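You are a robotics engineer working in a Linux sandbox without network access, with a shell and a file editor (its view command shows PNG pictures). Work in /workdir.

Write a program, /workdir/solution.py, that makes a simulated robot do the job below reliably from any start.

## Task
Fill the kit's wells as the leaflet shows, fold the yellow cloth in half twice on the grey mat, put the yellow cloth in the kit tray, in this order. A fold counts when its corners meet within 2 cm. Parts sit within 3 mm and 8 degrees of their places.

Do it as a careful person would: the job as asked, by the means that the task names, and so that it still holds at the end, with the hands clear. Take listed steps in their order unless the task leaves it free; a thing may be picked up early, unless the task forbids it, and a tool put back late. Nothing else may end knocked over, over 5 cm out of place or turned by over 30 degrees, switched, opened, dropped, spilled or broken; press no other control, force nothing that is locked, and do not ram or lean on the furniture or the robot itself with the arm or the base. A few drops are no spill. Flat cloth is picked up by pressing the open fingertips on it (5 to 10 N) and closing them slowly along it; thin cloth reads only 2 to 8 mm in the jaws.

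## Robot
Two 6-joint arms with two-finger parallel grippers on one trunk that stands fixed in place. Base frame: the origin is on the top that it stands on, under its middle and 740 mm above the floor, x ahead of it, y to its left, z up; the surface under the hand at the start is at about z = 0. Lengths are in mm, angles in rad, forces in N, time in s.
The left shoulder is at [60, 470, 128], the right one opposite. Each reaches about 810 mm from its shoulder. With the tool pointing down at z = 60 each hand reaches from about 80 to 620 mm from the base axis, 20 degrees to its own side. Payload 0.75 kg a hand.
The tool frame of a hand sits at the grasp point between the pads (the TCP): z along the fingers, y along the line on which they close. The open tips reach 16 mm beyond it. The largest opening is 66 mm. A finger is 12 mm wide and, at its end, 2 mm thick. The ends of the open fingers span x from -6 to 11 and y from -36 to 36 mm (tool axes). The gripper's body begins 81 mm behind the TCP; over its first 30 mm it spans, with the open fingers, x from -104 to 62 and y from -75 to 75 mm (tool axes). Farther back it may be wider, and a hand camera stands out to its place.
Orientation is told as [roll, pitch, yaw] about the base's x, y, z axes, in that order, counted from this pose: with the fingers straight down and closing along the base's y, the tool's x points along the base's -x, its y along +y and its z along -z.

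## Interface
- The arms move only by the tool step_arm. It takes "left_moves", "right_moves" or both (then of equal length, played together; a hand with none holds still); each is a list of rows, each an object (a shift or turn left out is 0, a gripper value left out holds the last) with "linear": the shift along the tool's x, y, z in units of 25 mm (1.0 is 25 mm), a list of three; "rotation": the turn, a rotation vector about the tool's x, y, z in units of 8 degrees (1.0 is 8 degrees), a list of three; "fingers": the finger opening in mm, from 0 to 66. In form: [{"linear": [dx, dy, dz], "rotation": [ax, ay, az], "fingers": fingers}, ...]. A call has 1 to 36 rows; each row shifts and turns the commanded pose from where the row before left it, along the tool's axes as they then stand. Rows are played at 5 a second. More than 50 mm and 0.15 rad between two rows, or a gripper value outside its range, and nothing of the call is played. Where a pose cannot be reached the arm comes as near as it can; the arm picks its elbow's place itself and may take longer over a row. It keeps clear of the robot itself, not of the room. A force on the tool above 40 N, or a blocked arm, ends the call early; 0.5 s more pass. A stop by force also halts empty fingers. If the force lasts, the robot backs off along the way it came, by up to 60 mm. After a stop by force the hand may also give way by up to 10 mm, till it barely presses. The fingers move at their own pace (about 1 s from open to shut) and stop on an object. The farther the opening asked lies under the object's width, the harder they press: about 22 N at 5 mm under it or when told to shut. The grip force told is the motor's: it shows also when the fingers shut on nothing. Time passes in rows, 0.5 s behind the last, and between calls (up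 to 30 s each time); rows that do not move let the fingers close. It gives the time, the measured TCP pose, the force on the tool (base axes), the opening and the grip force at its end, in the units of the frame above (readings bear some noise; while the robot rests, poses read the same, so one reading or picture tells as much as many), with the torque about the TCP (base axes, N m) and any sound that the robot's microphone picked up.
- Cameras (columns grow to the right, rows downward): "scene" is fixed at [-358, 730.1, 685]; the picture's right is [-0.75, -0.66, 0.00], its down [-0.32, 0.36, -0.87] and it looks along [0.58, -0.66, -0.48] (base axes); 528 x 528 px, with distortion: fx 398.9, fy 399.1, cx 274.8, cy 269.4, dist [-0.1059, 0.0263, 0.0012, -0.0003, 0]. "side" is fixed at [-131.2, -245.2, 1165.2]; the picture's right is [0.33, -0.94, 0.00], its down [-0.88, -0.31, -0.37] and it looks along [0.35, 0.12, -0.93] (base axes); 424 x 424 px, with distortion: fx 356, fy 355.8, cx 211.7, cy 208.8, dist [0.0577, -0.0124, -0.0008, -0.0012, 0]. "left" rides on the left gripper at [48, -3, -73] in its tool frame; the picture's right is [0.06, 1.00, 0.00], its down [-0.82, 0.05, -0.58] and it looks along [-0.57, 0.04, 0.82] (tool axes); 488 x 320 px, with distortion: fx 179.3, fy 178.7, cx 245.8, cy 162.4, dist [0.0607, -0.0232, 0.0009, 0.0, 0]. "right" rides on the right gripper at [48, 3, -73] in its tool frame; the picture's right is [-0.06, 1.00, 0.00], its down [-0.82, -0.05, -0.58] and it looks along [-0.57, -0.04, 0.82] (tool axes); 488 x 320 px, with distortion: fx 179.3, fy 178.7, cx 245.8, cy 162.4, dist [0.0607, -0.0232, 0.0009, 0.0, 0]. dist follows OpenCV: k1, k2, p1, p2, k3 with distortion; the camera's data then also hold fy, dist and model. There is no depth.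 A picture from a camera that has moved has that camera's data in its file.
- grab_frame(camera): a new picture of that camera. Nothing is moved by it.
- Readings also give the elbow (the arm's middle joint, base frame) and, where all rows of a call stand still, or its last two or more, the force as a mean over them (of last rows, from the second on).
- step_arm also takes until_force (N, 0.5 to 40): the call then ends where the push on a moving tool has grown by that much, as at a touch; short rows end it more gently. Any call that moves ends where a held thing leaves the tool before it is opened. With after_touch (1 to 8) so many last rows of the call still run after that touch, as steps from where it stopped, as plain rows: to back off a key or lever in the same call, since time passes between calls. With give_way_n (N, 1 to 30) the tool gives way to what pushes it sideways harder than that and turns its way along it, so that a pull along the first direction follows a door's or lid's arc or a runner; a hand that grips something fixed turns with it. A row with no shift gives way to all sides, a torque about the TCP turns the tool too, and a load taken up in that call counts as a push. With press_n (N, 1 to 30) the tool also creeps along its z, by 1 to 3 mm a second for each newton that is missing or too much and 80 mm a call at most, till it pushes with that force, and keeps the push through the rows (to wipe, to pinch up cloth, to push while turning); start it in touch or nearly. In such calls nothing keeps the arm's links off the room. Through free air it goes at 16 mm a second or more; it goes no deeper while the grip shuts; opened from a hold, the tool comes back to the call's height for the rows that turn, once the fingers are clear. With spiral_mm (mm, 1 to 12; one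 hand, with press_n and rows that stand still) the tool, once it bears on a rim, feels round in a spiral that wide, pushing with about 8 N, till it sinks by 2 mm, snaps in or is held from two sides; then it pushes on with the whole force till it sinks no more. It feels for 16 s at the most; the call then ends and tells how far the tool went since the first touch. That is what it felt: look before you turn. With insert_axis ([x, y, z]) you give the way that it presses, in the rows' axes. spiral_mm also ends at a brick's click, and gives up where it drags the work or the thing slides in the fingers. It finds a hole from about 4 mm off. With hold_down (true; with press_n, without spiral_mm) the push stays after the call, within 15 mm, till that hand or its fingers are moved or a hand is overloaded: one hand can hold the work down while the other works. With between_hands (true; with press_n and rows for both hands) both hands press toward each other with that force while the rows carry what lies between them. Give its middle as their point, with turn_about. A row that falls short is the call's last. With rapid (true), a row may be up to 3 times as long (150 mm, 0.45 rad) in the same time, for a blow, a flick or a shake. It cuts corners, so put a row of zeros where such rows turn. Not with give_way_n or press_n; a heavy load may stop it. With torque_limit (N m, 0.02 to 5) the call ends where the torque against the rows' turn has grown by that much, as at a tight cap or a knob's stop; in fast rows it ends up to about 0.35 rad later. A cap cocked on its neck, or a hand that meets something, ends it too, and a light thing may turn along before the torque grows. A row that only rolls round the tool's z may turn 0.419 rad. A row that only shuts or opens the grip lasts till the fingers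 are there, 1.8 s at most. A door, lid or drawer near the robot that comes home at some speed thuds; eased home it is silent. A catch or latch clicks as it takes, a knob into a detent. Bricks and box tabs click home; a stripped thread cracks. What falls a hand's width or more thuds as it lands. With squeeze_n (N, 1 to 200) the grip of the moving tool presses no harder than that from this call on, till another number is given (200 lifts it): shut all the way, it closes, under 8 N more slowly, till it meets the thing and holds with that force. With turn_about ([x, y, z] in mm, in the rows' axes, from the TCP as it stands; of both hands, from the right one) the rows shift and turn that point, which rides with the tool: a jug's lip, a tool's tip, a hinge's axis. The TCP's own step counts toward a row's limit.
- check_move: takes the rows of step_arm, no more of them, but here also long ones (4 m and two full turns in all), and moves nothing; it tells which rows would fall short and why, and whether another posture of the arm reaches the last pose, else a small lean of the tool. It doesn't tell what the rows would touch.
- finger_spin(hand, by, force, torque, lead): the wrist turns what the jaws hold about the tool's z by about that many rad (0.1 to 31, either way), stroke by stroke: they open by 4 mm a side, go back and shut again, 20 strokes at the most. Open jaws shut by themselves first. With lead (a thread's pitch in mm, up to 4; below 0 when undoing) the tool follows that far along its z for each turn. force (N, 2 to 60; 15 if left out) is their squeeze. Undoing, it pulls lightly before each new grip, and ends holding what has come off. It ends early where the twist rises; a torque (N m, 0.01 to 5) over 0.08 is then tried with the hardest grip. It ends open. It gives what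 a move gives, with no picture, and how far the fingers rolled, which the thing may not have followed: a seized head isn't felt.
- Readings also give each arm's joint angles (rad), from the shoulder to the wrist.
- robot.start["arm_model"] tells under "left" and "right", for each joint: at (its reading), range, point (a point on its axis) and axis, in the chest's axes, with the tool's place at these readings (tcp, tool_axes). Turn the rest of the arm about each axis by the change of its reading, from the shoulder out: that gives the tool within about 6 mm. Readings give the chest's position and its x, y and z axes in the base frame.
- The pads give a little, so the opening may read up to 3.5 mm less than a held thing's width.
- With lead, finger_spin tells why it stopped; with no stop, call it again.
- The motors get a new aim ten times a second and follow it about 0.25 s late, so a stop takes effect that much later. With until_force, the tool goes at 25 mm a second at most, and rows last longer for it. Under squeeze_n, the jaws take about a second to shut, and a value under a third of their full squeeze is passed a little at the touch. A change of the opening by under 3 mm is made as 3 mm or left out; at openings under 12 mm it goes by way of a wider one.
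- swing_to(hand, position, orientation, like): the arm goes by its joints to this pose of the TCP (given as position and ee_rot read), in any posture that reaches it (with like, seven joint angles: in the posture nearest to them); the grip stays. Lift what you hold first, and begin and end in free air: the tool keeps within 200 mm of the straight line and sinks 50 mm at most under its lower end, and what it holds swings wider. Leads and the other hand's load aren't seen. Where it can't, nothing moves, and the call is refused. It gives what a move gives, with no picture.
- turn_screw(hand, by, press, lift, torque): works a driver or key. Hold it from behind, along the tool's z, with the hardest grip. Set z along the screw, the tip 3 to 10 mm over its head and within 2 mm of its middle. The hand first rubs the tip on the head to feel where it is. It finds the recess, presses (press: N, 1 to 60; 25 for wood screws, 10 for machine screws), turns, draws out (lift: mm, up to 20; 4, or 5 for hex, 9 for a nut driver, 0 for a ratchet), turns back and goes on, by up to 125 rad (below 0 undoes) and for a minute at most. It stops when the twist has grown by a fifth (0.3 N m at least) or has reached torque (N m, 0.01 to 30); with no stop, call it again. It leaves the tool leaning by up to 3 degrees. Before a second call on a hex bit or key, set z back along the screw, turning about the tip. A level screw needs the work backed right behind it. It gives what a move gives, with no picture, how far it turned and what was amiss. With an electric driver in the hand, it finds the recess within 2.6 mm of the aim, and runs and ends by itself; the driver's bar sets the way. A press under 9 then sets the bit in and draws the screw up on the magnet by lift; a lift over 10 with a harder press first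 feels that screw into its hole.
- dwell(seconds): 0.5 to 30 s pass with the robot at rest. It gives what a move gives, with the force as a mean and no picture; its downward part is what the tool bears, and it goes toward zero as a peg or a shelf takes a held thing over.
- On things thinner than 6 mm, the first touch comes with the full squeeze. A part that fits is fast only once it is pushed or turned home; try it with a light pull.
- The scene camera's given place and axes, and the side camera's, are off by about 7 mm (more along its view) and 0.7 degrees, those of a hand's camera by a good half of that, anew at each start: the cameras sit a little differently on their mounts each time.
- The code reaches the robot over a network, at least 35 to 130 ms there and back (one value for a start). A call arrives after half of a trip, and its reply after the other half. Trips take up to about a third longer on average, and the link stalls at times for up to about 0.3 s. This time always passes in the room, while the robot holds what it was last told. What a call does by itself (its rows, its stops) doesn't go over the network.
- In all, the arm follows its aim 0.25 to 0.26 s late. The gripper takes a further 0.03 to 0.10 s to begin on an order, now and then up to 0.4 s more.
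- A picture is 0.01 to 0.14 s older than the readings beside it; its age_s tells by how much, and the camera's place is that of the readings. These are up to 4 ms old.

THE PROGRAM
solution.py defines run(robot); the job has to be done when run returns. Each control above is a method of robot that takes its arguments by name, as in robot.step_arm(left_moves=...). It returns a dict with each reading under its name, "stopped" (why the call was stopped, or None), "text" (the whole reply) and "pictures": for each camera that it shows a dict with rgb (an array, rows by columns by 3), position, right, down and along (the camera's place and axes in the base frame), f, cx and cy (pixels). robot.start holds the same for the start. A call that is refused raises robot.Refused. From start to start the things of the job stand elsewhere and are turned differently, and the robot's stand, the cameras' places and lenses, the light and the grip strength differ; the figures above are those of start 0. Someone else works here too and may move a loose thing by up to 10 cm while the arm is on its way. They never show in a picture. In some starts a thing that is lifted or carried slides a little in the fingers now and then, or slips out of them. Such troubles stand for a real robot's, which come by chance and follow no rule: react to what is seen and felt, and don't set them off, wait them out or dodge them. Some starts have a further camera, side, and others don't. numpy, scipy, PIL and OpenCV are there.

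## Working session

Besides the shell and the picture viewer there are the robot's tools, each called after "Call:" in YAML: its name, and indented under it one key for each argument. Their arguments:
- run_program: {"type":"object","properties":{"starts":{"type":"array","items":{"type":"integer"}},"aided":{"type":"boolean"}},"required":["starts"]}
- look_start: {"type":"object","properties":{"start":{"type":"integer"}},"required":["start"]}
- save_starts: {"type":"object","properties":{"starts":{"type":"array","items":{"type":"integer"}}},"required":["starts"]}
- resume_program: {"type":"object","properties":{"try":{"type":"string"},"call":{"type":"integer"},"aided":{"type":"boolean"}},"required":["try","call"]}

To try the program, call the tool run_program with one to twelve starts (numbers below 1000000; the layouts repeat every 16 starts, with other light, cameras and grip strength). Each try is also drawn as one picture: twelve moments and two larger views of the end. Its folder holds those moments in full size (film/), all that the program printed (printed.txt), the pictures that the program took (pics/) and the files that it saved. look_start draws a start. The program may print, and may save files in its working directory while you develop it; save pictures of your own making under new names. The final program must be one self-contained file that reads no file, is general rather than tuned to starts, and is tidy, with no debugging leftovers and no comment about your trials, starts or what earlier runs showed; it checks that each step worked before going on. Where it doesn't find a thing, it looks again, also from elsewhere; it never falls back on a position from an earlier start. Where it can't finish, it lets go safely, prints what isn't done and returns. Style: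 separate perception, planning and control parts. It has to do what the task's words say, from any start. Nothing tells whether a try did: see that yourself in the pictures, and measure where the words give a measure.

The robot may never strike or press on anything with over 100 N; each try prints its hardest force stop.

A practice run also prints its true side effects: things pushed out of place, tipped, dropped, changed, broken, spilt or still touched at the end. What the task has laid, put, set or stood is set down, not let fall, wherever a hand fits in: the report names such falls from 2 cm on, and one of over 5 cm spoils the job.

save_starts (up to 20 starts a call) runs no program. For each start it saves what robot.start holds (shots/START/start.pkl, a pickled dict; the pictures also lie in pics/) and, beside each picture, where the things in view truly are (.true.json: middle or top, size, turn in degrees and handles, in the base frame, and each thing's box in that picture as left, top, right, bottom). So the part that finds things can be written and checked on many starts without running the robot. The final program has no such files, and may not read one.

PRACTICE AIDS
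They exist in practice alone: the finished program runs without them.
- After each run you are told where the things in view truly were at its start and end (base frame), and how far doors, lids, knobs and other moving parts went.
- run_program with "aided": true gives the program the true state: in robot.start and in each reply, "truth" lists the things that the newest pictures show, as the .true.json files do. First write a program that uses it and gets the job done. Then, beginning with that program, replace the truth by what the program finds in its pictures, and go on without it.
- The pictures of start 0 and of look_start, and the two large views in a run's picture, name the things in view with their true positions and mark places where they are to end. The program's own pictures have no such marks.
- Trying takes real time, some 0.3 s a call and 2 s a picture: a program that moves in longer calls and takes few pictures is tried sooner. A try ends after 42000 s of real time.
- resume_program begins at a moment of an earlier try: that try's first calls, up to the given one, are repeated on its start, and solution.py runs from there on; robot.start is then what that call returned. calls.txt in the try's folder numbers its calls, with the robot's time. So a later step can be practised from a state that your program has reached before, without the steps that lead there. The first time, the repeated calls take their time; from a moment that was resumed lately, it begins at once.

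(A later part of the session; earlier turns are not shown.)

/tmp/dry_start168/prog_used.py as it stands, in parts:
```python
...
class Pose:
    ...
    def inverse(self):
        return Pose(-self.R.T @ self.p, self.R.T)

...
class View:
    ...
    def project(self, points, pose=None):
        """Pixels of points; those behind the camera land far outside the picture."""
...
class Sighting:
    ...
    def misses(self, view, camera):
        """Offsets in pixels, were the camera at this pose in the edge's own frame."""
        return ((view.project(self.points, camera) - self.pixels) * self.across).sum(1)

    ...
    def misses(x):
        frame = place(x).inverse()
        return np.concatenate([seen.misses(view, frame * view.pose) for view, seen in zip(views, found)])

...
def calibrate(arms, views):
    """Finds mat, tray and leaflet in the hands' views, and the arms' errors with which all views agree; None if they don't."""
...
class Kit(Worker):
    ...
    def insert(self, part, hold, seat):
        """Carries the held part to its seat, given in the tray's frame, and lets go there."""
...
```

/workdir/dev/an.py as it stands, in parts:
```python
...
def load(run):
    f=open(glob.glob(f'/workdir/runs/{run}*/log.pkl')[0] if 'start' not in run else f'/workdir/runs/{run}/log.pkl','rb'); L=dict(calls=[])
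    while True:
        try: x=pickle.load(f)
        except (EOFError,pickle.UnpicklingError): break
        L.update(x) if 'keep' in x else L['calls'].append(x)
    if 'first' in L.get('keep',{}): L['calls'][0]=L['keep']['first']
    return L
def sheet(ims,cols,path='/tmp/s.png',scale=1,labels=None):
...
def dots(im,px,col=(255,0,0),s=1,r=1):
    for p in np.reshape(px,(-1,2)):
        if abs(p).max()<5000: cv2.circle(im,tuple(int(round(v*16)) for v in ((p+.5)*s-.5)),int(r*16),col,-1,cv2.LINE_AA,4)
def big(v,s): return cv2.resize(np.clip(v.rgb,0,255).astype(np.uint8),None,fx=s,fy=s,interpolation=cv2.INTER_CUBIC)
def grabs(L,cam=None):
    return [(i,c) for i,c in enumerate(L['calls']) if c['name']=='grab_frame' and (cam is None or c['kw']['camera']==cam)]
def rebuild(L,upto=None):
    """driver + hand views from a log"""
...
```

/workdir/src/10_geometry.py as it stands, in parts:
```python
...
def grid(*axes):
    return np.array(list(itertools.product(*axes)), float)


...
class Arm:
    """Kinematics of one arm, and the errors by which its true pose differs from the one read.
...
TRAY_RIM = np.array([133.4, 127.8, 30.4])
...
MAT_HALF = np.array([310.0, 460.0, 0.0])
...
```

```bash
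cd /workdir && cat src/30_views.py; cat dev/calall.py
```

```text
# ======================================================================================
# Perception: pictures
# ======================================================================================

class View:
    """A picture with its lens and the best known pose of its camera."""

    def __init__(self, picture):
        self.rgb = np.asarray(picture["rgb"], np.float32)
        self.focal = np.array([picture["f"], picture.get("fy", picture["f"])], float)
        self.centre = np.array([picture["cx"], picture["cy"]], float)
        self.distortion = np.array(picture.get("dist", np.zeros(5)), float)
        axes = Rotation.from_matrix(np.array([picture["right"], picture["down"], picture["along"]]).T)
        self.pose = self.read_pose = Pose(picture["position"], axes.as_matrix())
        self.hidden = np.zeros(self.rgb.shape[:2], np.uint8)
        self.hand = self.joints = self.gap = None
        self._colours = {}

    def project(self, points, pose=None):
        """Pixels of points; those behind the camera land far outside the picture."""
        local = (pose or self.pose).inverse()(points)
        depth = np.maximum(local[..., 2], 1e-3)
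        x, y = local[..., 0] / depth, local[..., 1] / depth
        k1, k2, p1, p2, k3 = self.distortion
        bx, by = np.clip(x, -2, 2), np.clip(y, -2, 2)
        r2 = np.minimum(x * x + y * y, 3.2)
        gain = 1 + r2 * (k1 + r2 * (k2 + r2 * k3))
        return self.centre + self.focal * np.stack([x * gain + 2 * p1 * bx * by + p2 * (r2 + 2 * bx * bx),
                                                    y * gain + p1 * (r2 + 2 * by * by) + 2 * p2 * bx * by], -1)

    def rays(self, pixels):
        scaled = (np.asarray(pixels, float).reshape(-1, 1, 2) - self.centre) / self.focal
        flat = cv2.undistortPoints(scaled, np.eye(3), self.distortion)[:, 0]
        return unit(np.c_[flat, np.ones(len(flat))] @ self.pose.R.T)

    def hide(self, points, pose=None, border=3):
        """Marks the outline of a convex thing as hiding what lies behind it."""
        pixels = np.clip(self.project(points, pose), -3000, 3000).astype(np.int32)
        hull = cv2.convexHull(pixels)
        cv2.fillConvexPoly(self.hidden, hull, 1)
        cv2.polylines(self.hidden, [hull], True, 1, 2 * border)

    def hide_small(self, points, radius):
        """Marks balls of this radius round the points as hiding what lies behind them."""
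        depths = self.pose.inverse()(points)[:, 2]
        for pixel, depth in zip(self.project(points[depths > 30]), depths[depths > 30]):
            cv2.circle(self.hidden, tuple(np.clip(pixel, -999, 999).astype(int).tolist()), int(self.focal[0] * radius / depth) + 1, 1, -1)

    def hide_fingers(self, mount, border=3, least_x=-np.inf):
        """Starts the hidden area anew with the hand's fingers, as far as they lie beyond least_x."""
        self.hidden = np.zeros_like(self.hidden)
        for side, piece in itertools.product((1, -1), np.maximum(FINGER_PIECES, [least_x, -np.inf, -np.inf])):
            self.hide((piece + self.gap / 2 * Y) * [1, side, 1], mount, border)

    def lookup(self, image, pixels):
        """The image's values at these pixels, and whether each is in the picture and not hidden."""
        height, width = self.hidden.shape
        u, v = np.rint(np.clip(pixels[..., 0], 0, width - 1)).astype(int), np.rint(np.clip(pixels[..., 1], 0, height - 1)).astype(int)
        seen = (u > 0) & (u < width - 1) & (v > 0) & (v < height - 1) & (self.hidden[v, u] == 0)
        return image[v, u], seen

    @property
    def balanced(self):
        """The picture with its colour cast and brightness taken out, the grey mat being 1."""
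        if "balanced" not in self._colours:
            colours, seen = self.lookup(self.rgb, self.project(grid(range(0, 440, 15), range(-500, 380, 15), [0])))
            grey = seen & (np.ptp(colours, axis=1) < 0.25 * colours.max(1)) & (colours.mean(1) > 70)
            samples = colours[grey & (colours.max(1) < 248)], colours[grey]
            mat = next((np.median(sample, 0) for sample in samples if len(sample) > 20), np.array([135, 135, 145]))
            self._colours["balanced"] = (self.rgb / mat).astype(np.float32)
        return self._colours["balanced"]

    @property
    def yellowness(self):
        """About 1 on the cloth and 0 on the mat, and in proportion where the two blend."""
        r, g, b = np.moveaxis(self.balanced, -1, 0)
        light = cv2.GaussianBlur((r + g + b) / 3, (0, 0), 1.5) + 0.1
        return cv2.GaussianBlur((g - b - 2 * np.maximum(r - g - 0.35 * light, 0) - 2 * np.maximum(g - r - 0.1 * light, 0)) / light, (0, 0), 0.5)

    def colour(self, name):
        """A map from -1 to 1 of how much each pixel is of the named colour; "not blue" and such work too."""
        if name.startswith("not "):
            return -self.colour(name[4:])
        if name not in self._colours:
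            r, g, b = np.moveaxis(cv2.GaussianBlur(self.balanced, (0, 0), 0.7), -1, 0)
            light = (r + g + b) / 3
            tests = COLOURS[name](r / (light + 0.1), g / (light + 0.1), b / (light + 0.1), light)
            self._colours[name] = np.clip(np.min(tests, 0) / 0.08, -1, 1).astype(np.float32)
        return self._colours[name]


# Each colour is a list of tests that must be positive, on the shares of r, g and b and on the lightness.
COLOURS = {
    "blue": lambda r, g, b, light: [b - r - 0.33, g - r - 0.08, b - g, light - 0.3],
    "wood": lambda r, g, b, light: [r - b - 0.22, 0.7 - (r - b), light - 0.75],
    "mat": lambda r, g, b, light: [0.16 - abs(r - b), 0.16 - abs(g - b), light - 0.62, 1.28 - light],
    "white": lambda r, g, b, light: [0.3 - abs(r - b), light - 1.28],
    "dark": lambda r, g, b, light: [0.3 - abs(r - b), 0.58 - light],
    "black": lambda r, g, b, light: [0.3 - abs(r - b), 0.3 * (0.45 - light)],
    "yellow": lambda r, g, b, light: [g - b - 0.45, 0.42 - (r - g), r - g + 0.1],
    "orange": lambda r, g, b, light: [r - g - 0.42, g - b - 0.12],
    "red": lambda r, g, b, light: [r - g - 0.35, 0.15 - abs(g - b)],
    "green": lambda r, g, b, light: [g - r - 0.25, g - b - 0.05],
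    "purple": lambda r, g, b, light: [b - g - 0.28, r - g - 0.05],
}


def likeness(view, template, place):
    """How well a view agrees with a template, a list of (colour, points), for each of many places.

    place maps the template's points to an array of places by points by 3.
    """
    total = 0
    for colour, points in template:
        values, seen = view.lookup(view.colour(colour), view.project(place(points)))
        total = total + (values * seen).sum(-1)
    return total


def likeness_on_table(views, template, places):
    """The same summed over views, for places given as rows of x, y and yaw."""
    forward = heading(places[:, 2])[:, None]
    left, origin = np.cross(Z, forward), (places * [1, 1, 0])[:, None]
    spread = {id(p): origin + p[:, :1] * forward + p[:, 1:2] * left + p[:, 2:] * Z for _, p in template}
    return sum((likeness(view, template, lambda points: spread[id(points)]) for view in views), np.zeros(len(places)))


def search_table(views, template, xs, ys, yaws, tries=1):
    """The best place of a template: on a grid, then on a finer grid round each of the best few."""
    places, results = grid(xs, ys, yaws), []
    steps = np.array([axis[1] - axis[0] for axis in (xs, ys, yaws)])
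    coarse = likeness_on_table(views, template, places)
    for _ in range(tries):
        best = places[coarse.argmax()]
        coarse[(abs(places - best) < 1.5 * steps).all(1)] = -np.inf
        near = best + steps * grid(*[np.linspace(-1, 1, 9)] * 3)
        scores = likeness_on_table(views, template, near)
        results.append((scores.max(), near[scores >= scores.max() - 0.02 * abs(scores.max())].mean(0)))
    return placed(*max(results, key=lambda result: result[0])[1])


@dataclass
class Edge:
    """Points on an edge of a thing, each with the edge's direction and a direction out of the thing."""
    points: np.ndarray
    along: np.ndarray
    outward: np.ndarray

    @staticmethod
    def line(start, end, outward, count):
        points = np.linspace(start, end, count)
        return Edge(points, np.tile(unit(points[-1] - points[0]), (count, 1)), np.tile(outward, (count, 1)))

    @staticmethod
    def circle(centre, radius, angles):
        outward = heading(angles)
        return Edge(centre + radius * outward, np.cross(Z, outward), outward)

    @staticmethod
    def joined(edges):
        return Edge(*(np.concatenate([getattr(e, name) for e in edges]) for name in ("points", "along", "outward")))


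@dataclass
class Sighting:
    """Where a view shows the points of an edge; only the offset across the edge is known."""
    points: np.ndarray
    pixels: np.ndarray
    across: np.ndarray

    def misses(self, view, camera):
        """Offsets in pixels, were the camera at this pose in the edge's own frame."""
        return ((view.project(self.points, camera) - self.pixels) * self.across).sum(1)

    @staticmethod
    def joined(sightings):
        return Sighting(*(np.concatenate([getattr(s, name) for s in sightings]) for name in ("points", "pixels", "across")))


def sight(view, camera, edge, image, reach, least_step, use_hidden=False):
    """Finds, within reach pixels of each point of an edge, where the image falls most steeply outward.

    In an image with several channels any change of colour counts.
    """
    pixels = view.project(edge.points, camera)
    seen = view.lookup(view.hidden, pixels)[1] | use_hidden
    edge, pixels = Edge(edge.points[seen], edge.along[seen], edge.outward[seen]), pixels[seen]
    along = unit(view.project(edge.points + 0.1 * edge.along, camera) - pixels)
    across = along[:, ::-1] * [-1, 1]
    across *= np.sign(((view.project(edge.points + 0.1 * edge.outward, camera) - pixels) * across).sum(1))[:, None]
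    offsets = np.arange(-reach - 0.75, reach + 0.76, 0.25)
    spots = (pixels[:, None, None] + offsets[:, None, None] * across[:, None, None]
             + np.array([-1, 0, 1])[:, None] * along[:, None, None])
    profile = np.stack([map_coordinates(channel, [spots[..., 1], spots[..., 0]], order=1, mode="nearest").mean(2)
                        for channel in np.moveaxis(np.atleast_3d(image), -1, 0)], -1)
    step, offsets = profile[:, :-6] - profile[:, 6:], offsets[3:-3]
    step = step[..., 0] if image.ndim == 2 else norm(step)
    peak, height = step.argmax(1), step.max(1)
    weight = np.maximum(step - height[:, None] / 2, 0) * (abs(offsets - offsets[peak, None]) < 1.6) + 1e-9
    found = pixels + across * (weight @ offsets / weight.sum(1))[:, None]
    good = (height > least_step) & (peak > 0) & (peak < len(offsets) - 1) & (view.lookup(view.hidden, found)[1] | use_hidden)
    return Sighting(edge.points[good], found[good], across[good])


def track(views, sighter, place, spread, reaches):
    """Fits a thing's pose, place(unknowns), to its edges; gives it and the count of edge points that agree."""
    def misses(x):
        frame = place(x).inverse()
        return np.concatenate([seen.misses(view, frame * view.pose) for view, seen in zip(views, found)])

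    x = np.zeros(len(spread))
    for reach in reaches:
        found = [sighter(view, place(x).inverse() * view.pose, reach) for view in views]
        x = robust_fit(misses, x, 0, np.array(spread, float), reach / 6, rounds=3)
    return place(x), int((abs(misses(x)) < 0.7).sum())


def on_table(pose):
    """The ways in which a thing can move on the table: along x, along y and in yaw."""
    return lambda x: pose.nudged(np.array([x[0], x[1], 0, 0, 0, x[2]]))
import sys,time,os; sys.path.insert(0,'/workdir/dev')
from an import *
out={}
for f in sorted(sum((glob.glob(f'/workdir/runs/{r}_start*/log.pkl') for r in sys.argv[1:]),[])):
    run=f.split('/')[-2]; L=load(run); g=[i for i,c in grabs(L)]
    if len(g)<16: continue
    d,views=rebuild(L,g[15]+1); t=time.time()
    P.LOG=print; scene=calibrate(d.arms,views); ag=''; T=L['calls'][min(40,len(L['calls'])-1)]['truth']; tc=T['kit tray']['centre']; off=scene.tray*placed(tc[0],tc[1],0).inverse()
    lf=[c['truth'].get('leaflet') for c in L['calls'][:28]][-1]
    print(run,round(time.time()-t),ag,scene.tray.p[:2],round(scene.tray.yaw/DEG,1),'mat',(scene.mat.p-off([tc[0]+147,-70,0]))[:2],'leaf',(scene.leaflet.p-off(lf['centre']))[:2],round((scene.leaflet.yaw-off.yaw)/DEG-lf['yaw']-90,1))
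    continue
    _,allv=rebuild(L)
    for v in allv: a=d.arms[v.hand]; v.pose=a.true_pose(v.joints)*a.true_mount(); v.hide_fingers(a.true_mount()); v.rgb=v.rgb.astype(np.uint8); v._colours={}
    pickle.dump((d.arms,scene,allv,off),open(f'/tmp/cal_{run}.pkl','wb'))
```

```bash
cd /workdir && cat src/10_geometry.py | sed -n 1,254p; python3 - <<'E'
import sys; sys.path.insert(0,'dev')
from an import *
L=load('041_start172'); g=[i for i,c in grabs(L)]
d,views=rebuild(L,g[15]+1); P.LOG=print; scene=calibrate(d.arms,views)
np.set_printoptions(precision=2)
for n,a in d.arms.items(): print(n,a.errors/Arm.ERROR_SPREAD)
ims=[]
for v in sorted(views,key=lambda v:v.hand):
    im=big(v,1); t=np.linspace(-1,1,60)
    dots(im,v.project(scene.mat(np.r_[grid([-1,1],t,[0]),grid(t,[-1,1],[0])]*MAT_HALF)),r=.8)
    dots(im,v.project(scene.tray(np.r_[grid([-1,1],t[::3],[1]),grid(t[::3],[-1,1],[1])]*TRAY_RIM)),(0,255,0),r=.8); ims.append(im)
sheet(ims,4)
E
```

```text
"""Fill the cleaning kit's wells, fold the yellow cloth twice and lay it in the kit tray.

The file has five parts: geometry and the known shapes, perception, planning, control, and the job
that ties them together.  Lengths are in mm, angles in rad unless a name says otherwise.
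"""
import contextlib
import copy
import itertools
from dataclasses import dataclass, field

import cv2
import numpy as np
from scipy.ndimage import gaussian_filter1d, map_coordinates, minimum_filter1d
from scipy.spatial import cKDTree
from scipy.spatial.distance import pdist
from scipy.spatial.transform import Rotation

# ======================================================================================
# Geometry and known shapes
# ======================================================================================

X, Y, Z = np.eye(3)
DEG = np.pi / 180
POINTING_DOWN = np.diag([-1.0, 1.0, -1.0])


class Unfinished(Exception):
    """A step of the job could not be done."""


class Hindered(Unfinished):
    """A move could not be made as planned; another may do."""


def rotation(vector):
    return cv2.Rodrigues(np.asarray(vector, float))[0]


def rotation_vector(matrix):
    return Rotation.from_matrix(matrix).as_rotvec()


def norm(vectors):
    return np.linalg.norm(vectors, axis=-1)


def unit(vectors):
    vectors = np.asarray(vectors, float)
    return vectors / np.maximum(norm(vectors), 1e-9)[..., None]


def wrap(angle):
    return (angle + np.pi) % (2 * np.pi) - np.pi


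def heading(angle):
    """Level unit vectors at these angles from the x axis."""
    return np.stack([np.cos(angle), np.sin(angle), np.zeros_like(angle, float)], -1)


def bearing(vector):
    return np.arctan2(vector[1], vector[0])


def at_height(point, z):
    return np.array([point[0], point[1], z], float)


def grid(*axes):
    return np.array(list(itertools.product(*axes)), float)


class Pose:
    """A rigid placement; calling it maps points from its own frame to the outer one."""

    def __init__(self, p=(0, 0, 0), R=np.eye(3)):
        self.p, self.R = np.array(p, float), np.array(R, float)

    def __call__(self, points):
        return np.asarray(points, float) @ self.R.T + self.p

    def __mul__(self, other):
        return Pose(self(other.p), self.R @ other.R)

    def inverse(self):
        return Pose(-self.R.T @ self.p, self.R.T)

    def shifted(self, shift):
        return Pose(self.p + shift, self.R)

    def nudged(self, twist):
        """Shifted by twist[:3] and turned about its own origin by twist[3:]."""
        return Pose(self.p + twist[:3], rotation(twist[3:]) @ self.R)

    @property
    def yaw(self):
        return bearing(self.R[:, 0])

    @property
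    def facing(self):
        """The yaw of a tool pose: the way that the hand's camera looks."""
        return wrap(bearing(self.R[:, 1]) - np.pi / 2)


def placed(x, y, yaw):
    """The pose of a thing that stands on the table."""
    return Pose([x, y, 0], rotation(yaw * Z))


def tool_pose(position, yaw, pitch=0.0, roll=0.0):
    """A tool pose; with no pitch and roll the fingers point down, and the camera looks along yaw."""
    return Pose(position, Rotation.from_euler("xyz", [roll, pitch, yaw]).as_matrix() @ POINTING_DOWN)


def robust_fit(residuals, start, prior, spread, scale, rounds=5):
    """Gauss-Newton fit that plays down residuals beyond scale; prior and spread hold each unknown."""
    x = np.array(start, float)
    for _ in range(rounds):
        r = residuals(x)
        jacobian = np.array([residuals(x + step) - r for step in np.diag(spread * 1e-3)]).T * 1e3
        weight = 1 / (scale ** 2 + r ** 2) / 4
        hessian = jacobian.T @ (jacobian * weight[:, None]) + np.eye(len(x))
        x = x - spread * np.linalg.solve(hessian, jacobian.T @ (weight * r) + (x - prior) / spread)
    return x


class Arm:
    """Kinematics of one arm, and the errors by which its true pose differs from the one read.

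    The errors are six joint offsets, two bends under the arm's weight, the shift and tilt of its
    foot and the shift and turn of the hand's camera.
    """

    ERROR_SPREAD = np.r_[np.array([1.5, 1, 1, 3, 2, 3, 0.5, 0.5]) * DEG, 3, 3, 2, 0.2 * DEG, 0.2 * DEG,
                         4, 4, 4, np.full(3, 0.4 * DEG)]
    ELBOW_LEAST_Y = -605.0

    def __init__(self, model, chest):
        joints = [0, 1, 3, 4, 5, 6]
        shoulder, elbow, wrist = np.array(model["point"])[[1, 3, 5]]
        self.shoulder = shoulder + chest
        self.upper, self.fore = norm(elbow - shoulder), norm(wrist - elbow)
        self.hand = norm(model["tcp"] - wrist)
        outward = np.cross(model["axis"][1], Z)
        self.bend = np.arctan2((elbow - shoulder) @ outward, (elbow - shoulder)[2]) - model["at"][1]
        self.limits = np.array(model["range"])[joints]
        self.errors = np.zeros(len(self.ERROR_SPREAD))
        self.mount = None

    def elbow_and_wrist(self, q):
        outward = heading(q[0])
        upper, fore = q[1] + self.bend, q[1] + q[2]
        elbow = self.shoulder + self.upper * (np.sin(upper) * outward + np.cos(upper) * Z)
        return elbow, elbow + self.fore * (np.sin(fore) * outward + np.cos(fore) * Z)

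    def read_pose(self, q):
        """The tool pose that the robot tells at these joint angles."""
        R = (rotation(q[0] * Z) @ rotation((q[1] + q[2]) * Y)
             @ rotation(q[3] * Z) @ rotation(q[4] * Y) @ rotation(q[5] * Z))
        return Pose(self.elbow_and_wrist(q)[1] + self.hand * R[:, 2], R)

    def read_joints(self, pose):
        """Inverse of read_pose, elbow up and wrist bent down; the arm is stretched if too short."""
        wrist = pose.p - self.hand * pose.R[:, 2] - self.shoulder
        reach = norm(wrist)
        cosines = np.array([self.upper ** 2 + reach ** 2 - self.fore ** 2, self.fore ** 2 + reach ** 2 - self.upper ** 2])
        raised, lowered = np.arccos(np.clip(cosines / (2 * reach * np.array([self.upper, self.fore])), -1, 1))
        waist, slope = bearing(wrist), np.arccos(wrist[2] / reach)
        shoulder, fore = slope - raised - self.bend, slope + lowered
        W = (rotation(waist * Z) @ rotation(fore * Y)).T @ pose.R
        return np.array([waist, shoulder, fore - shoulder, np.arctan2(W[1, 2], W[0, 2]),
                         np.arccos(np.clip(W[2, 2], -1, 1)), np.arctan2(W[2, 1], -W[2, 0])])

    def levers(self, q):
        """How far the arm's weight hangs out from the shoulder and from the elbow, about 0 to 1."""
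        fore = np.sin(q[1] + q[2])
        return np.array([0.6 * np.sin(q[1] + self.bend) + 0.4 * fore, fore])

    def joint_errors(self, q, errors):
        return errors[:6] + np.r_[0, errors[6:8] * (self.levers(q) - [0.5, 0.9]), 0, 0, 0]

    def foot_error(self, errors):
        tilt = rotation([errors[11], errors[12], 0])
        return Pose(errors[8:11] + self.shoulder - tilt @ self.shoulder, tilt)

    def true_pose(self, q, errors=None):
        errors = self.errors if errors is None else errors
        return self.foot_error(errors) * self.read_pose(q + self.joint_errors(q, errors))

    def true_mount(self, errors=None):
        """The hand camera's pose in the tool frame."""
        return self.mount.nudged((self.errors if errors is None else errors)[13:])

    def joints(self, pose):
        """The joint readings at which the tool truly has this pose."""
        q = self.read_joints(self.foot_error(self.errors).inverse() * pose)
        return q - self.joint_errors(q, self.errors)

    def least_lean(self, waist):
        """How far the shoulder may turn back before the elbow comes near the wall."""
        return -self.bend - np.arcsin(min((self.shoulder[1] - self.ELBOW_LEAST_Y) / (self.upper * max(np.sin(waist), 1e-3)), 1))

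    def margin(self, q):
        """The least angle left to a joint's end, the wall, a stretched elbow or a straight wrist."""
        return min((q - self.limits[:, 0]).min(), (self.limits[:, 1] - q).min(), q[1] - self.least_lean(q[0]),
                   q[2] - self.bend - 0.2, q[4] - 0.2, 2.0 - abs(q[3]))

    def within_reach(self, q):
        least = [-9, self.least_lean(q[0]), self.bend + 0.1, -9, -9, -9]
        return np.clip(q, np.maximum(self.limits[:, 0] + 0.02, least), self.limits[:, 1] - 0.02)

    def surfaces(self, q, body):
        """Points on the forearm and those of body, given in the tool frame: where they truly are, and where the robot takes them to be."""
        elbow, wrist = self.elbow_and_wrist(q)
        side = np.cross(Z, heading(q[0]))
        under = unit(np.cross(wrist - elbow, side))
        forearm = np.linspace(elbow, wrist, 14)[:, None] + 35 * np.array([side, -side, under, -under])
        return np.array([np.r_[pose(body), forearm.reshape(-1, 3)] for pose in (self.true_pose(q), self.read_pose(q))])


# A finger's cross-sections in the tool frame: z, least x, greatest x, thickness beyond the opening.
FINGER_SECTIONS = [(16, -1, 9, 2), (-10, -10, 17, 12), (-40, -20, 34, 24), (-70, -20, 30, 24)]
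# A finger as the hand's camera sees it: two convex pieces, with y counted from the opening.
FINGER_PIECES = np.array([[(9.3, 0, 16.3), (-1, 0, 16.3), (9.3, 2, 16.3), (15, 11, -10), (17.5, 17, -27), (-25, 5, -60), (0, 30, -55)],
                          [(17, 14, -20), (17.5, 17, -27), (20, 30, -36), (17, 60, -40), (-20, 110, -58), (-25, 5, -60), (0, 5, -20)]])
TIP = np.array([4.0, 0.0, 16.0])
PAD = np.array([4.0, 0.0, 10.0])
FULL_GAP = 66.0

TRAY_RIM = np.array([133.4, 127.8, 30.4])
TRAY_FOOT = np.array([130.2, 126.1, 5.0])
TRAY_INSIDE = np.array([129.2, 123.5])
TRAY_FLOOR = 4.0
FOAM_FRONT, FOAM_TOP = 65.7, 28.5
WELLS_X = 100.5
MAT_HALF = np.array([310.0, 460.0, 0.0])
LEAFLET_HALF = np.array([96.5, 210.0, 0.0])
LEAFLET_HEIGHT = 265.0
CLOTH_SIDE = 300.0


def hand_points(gap):
    """Points on those faces of a hand that can meet something, in the tool frame."""
    sections = np.array(FINGER_SECTIONS[::-1], float)
    fingers = []
    for z in (16, 7, -2, -11, -21, -32, -44, -57):
        low, high, thick = (np.interp(z, sections[:, 0], column) for column in sections.T[1:])
        sides = gap / 2 + np.linspace(0, thick, 2 + int(thick / 13))
        fingers.append(grid(np.linspace(low, high, 2 + int((high - low) / 13)), np.r_[sides, -sides], [z]))
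    wrist = [48 * heading(np.arange(12) * np.pi / 6) + z * Z for z in (-125, -160, -195, -230)]
    return np.concatenate(fingers + wrist + [grid(np.linspace(-22, 28, 5), np.linspace(-78, 78, 13), [-72]),
                                             grid([40, 52, 64], [-18, -6, 6, 18], [-68]),
                                             grid(np.linspace(-112, -36, 7), np.linspace(-33, 33, 6), [-85]),
                                             grid([-112, 66], [-30, 0, 30], [-115, -145])])
mats [(300, 240), (340, 261), (147, 195)]
agreeing 1909
left [-2.07  0.61 -0.08  1.32 -1.44 -0.93  0.02  0.45 -0.48 -0.02  0.52  0.32 -1.22  1.21 -0.66 -1.35  0.59  0.54  0.35]
right [-1.89 -0.12 -0.11  1.04 -1.11 -1.68 -0.05  0.47  0.49  0.03  0.35 -0.82 -0.4   0.28  0.5   0.42 -1.36 -0.98 -0.08]
```

View /tmp/s.png

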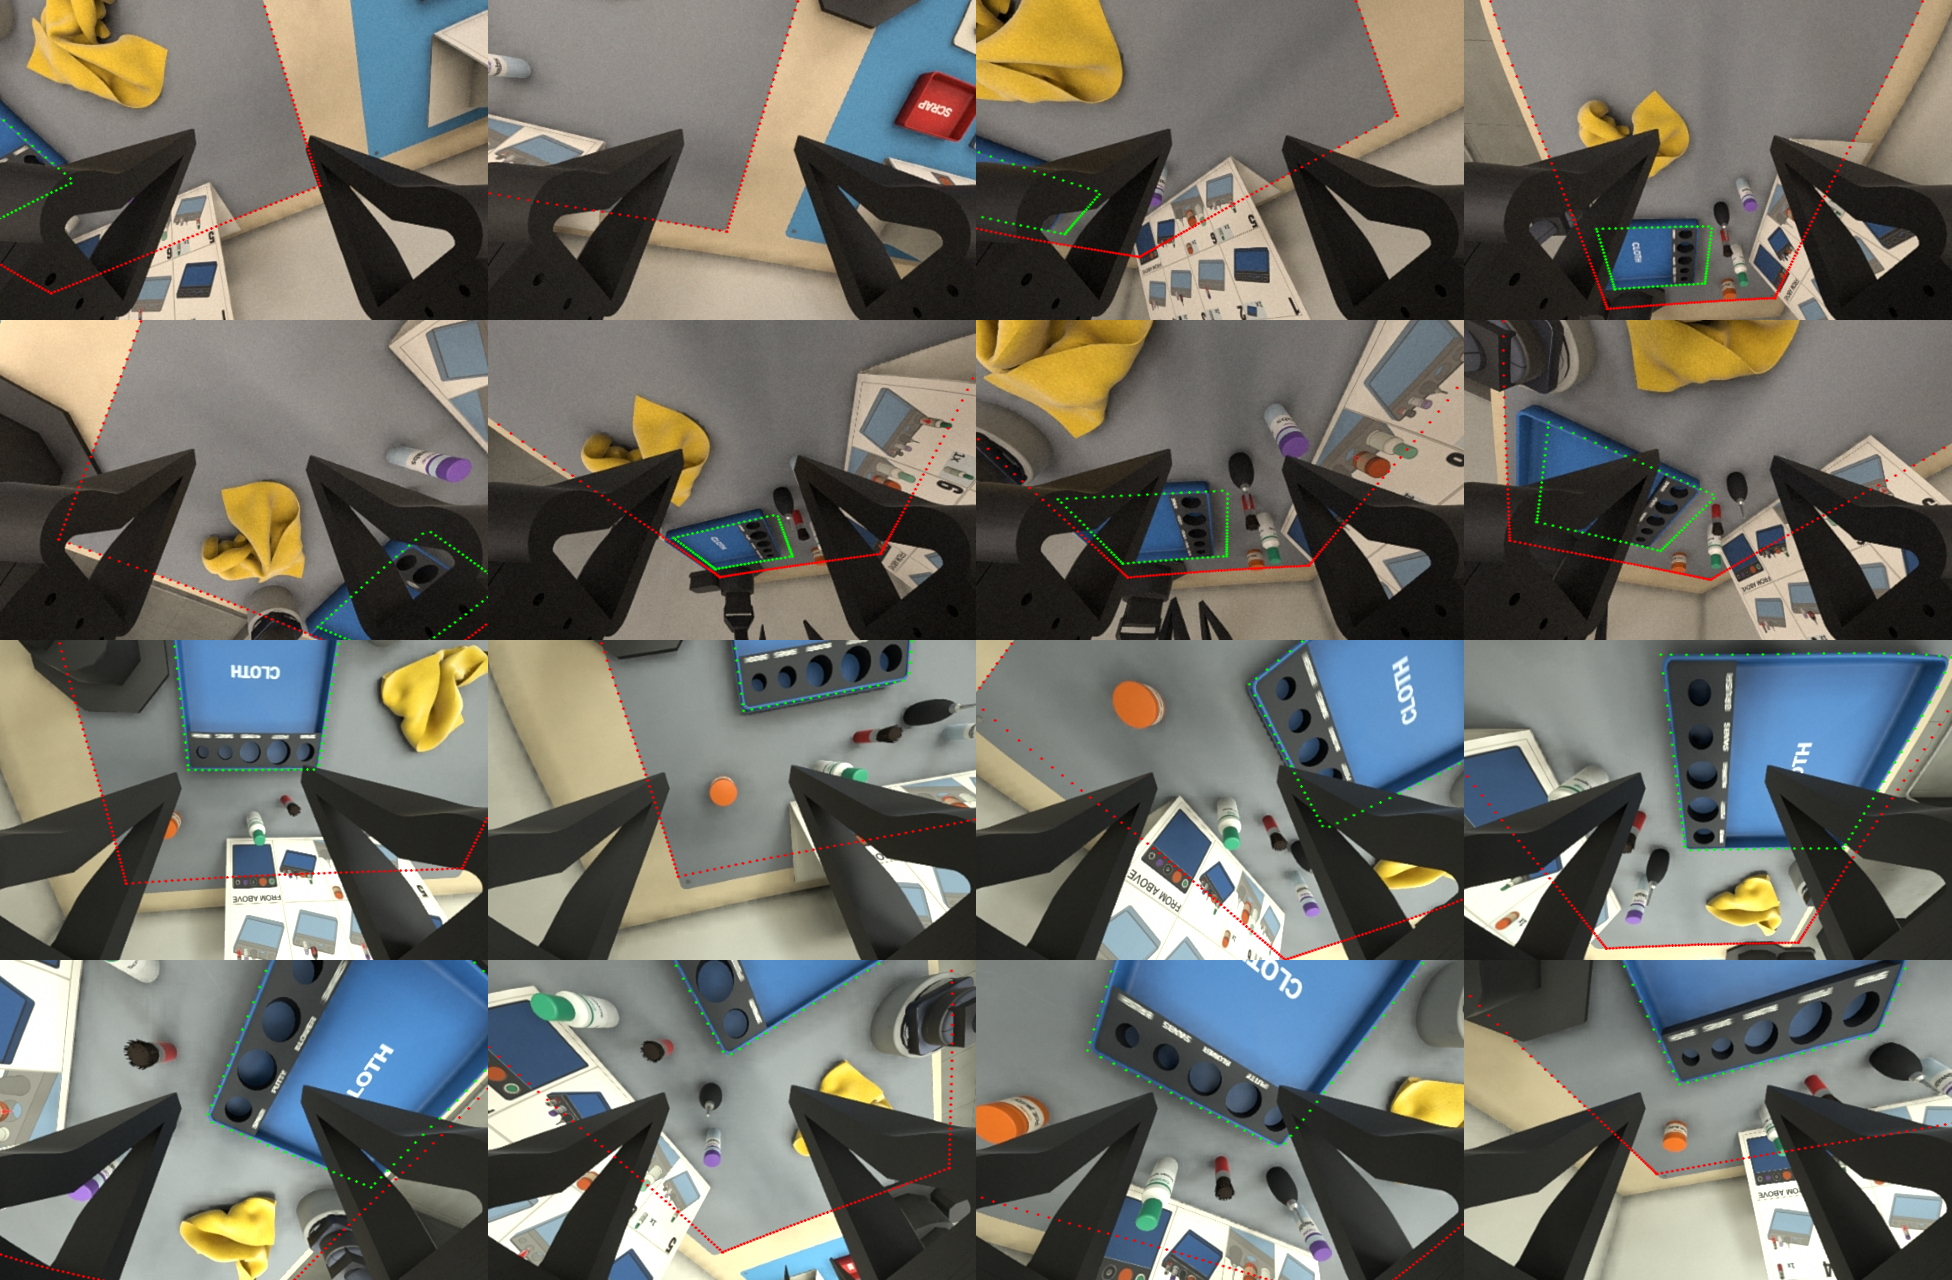

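```bash
cd /workdir && mkdir -p /tmp/surv && cat > dev/getsurv.py <<'E'
import sys,os; sys.path.insert(0,'/workdir/dev')
from an import *
for f in sorted(glob.glob('/workdir/runs/0[2-9]*_start*/log.pkl')):
    run=f.split('/')[-2]; out=f'/tmp/surv/{run}.pkl'
    if os.path.exists(out): continue
    h=open(f,'rb'); calls=[]
    try:
        while sum(c['name']=='grab_frame' for c in calls)<16:
            x=pickle.load(h)
            if 'calls' in x: calls=x['calls']; break
            calls.append(x)
    except Exception as e: print(run,'skip',type(e)); continue
    g=[i for i,c in enumerate(calls) if c['name']=='grab_frame']
    if len(g)<16 or g[15]>30 or calls[0]['reply'].get('time',0)>1: print(run,'no'); continue
    pickle.dump(dict(calls=calls[:g[15]+1]),open(out,'wb'))
E
python3 dev/getsurv.py 2>&1 | tail -20; ls /tmp/surv | wc -l; du -sh /tmp/surv; df -h /tmp /workdir | tail -2
```

```text
020_start20 no
021_start20 no
022_start20 no
023_start20 no
028_start62 no
029_start62 no
030_start62 no
031_start62 no
128
1.2G	/tmp/surv
/dev/vda        252G   19G   63G  24% /
/dev/vda        252G   19G   63G  24% /
```

```bash
cd /workdir && cat > dev/calstat.py <<'E'
import sys,os,time; os.environ['OMP_NUM_THREADS']='1'; os.environ['OPENBLAS_NUM_THREADS']='1'; sys.path.insert(0,'/workdir/dev')
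from an import *
from multiprocessing import Pool
cv2.setNumThreads(1)
def shares(views,scene):
    out=[]
    for hand in ('left','right'):
        for sighter,pose in ((sight_mat,scene.mat),(sight_tray,scene.tray)):
            m=np.concatenate([sighter(v,pose.inverse()*v.pose,2.5).misses(v,pose.inverse()*v.pose) for v in views if v.hand==hand]); out.append((abs(m)<.7).sum())
    return out
def one(f):
    L=pickle.load(open(f,'rb')); d,views=rebuild(L); log=[]; P.LOG=lambda *a: log.append(a); t=time.process_time()
    scene=calibrate(d.arms,views); t=time.process_time()-t
    if scene is None: return f,None,log
    T=L['calls'][-1]['truth']; tc=T['kit tray']['centre'] if 'kit tray' in T else [np.nan]*3
    return f[10:-4],round(t),[int(x) for x in shares(views,scene)],np.round(scene.tray.inverse()(scene.mat.p)[:2]).tolist(),np.round(scene.tray.p[:2]-tc[:2]).tolist(),[a[1:] for a in log]
if __name__=='__main__':
    fs=sorted(glob.glob('/tmp/surv/*.pkl')); fs=[f for f in fs if not sys.argv[1:] or any(a in f for a in sys.argv[1:])]
    with Pool(2) as p:
        for r in p.imap(one,fs): print(*r,flush=True)
E
time python3 dev/calstat.py > /tmp/cal0.txt; cut -c1-150 /tmp/cal0.txt | sed 's/_start/ /'
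```

```text
Still running in the background as job /tmp/bash_jobs.1000/b81263fb4a68 (pid 28000).
```

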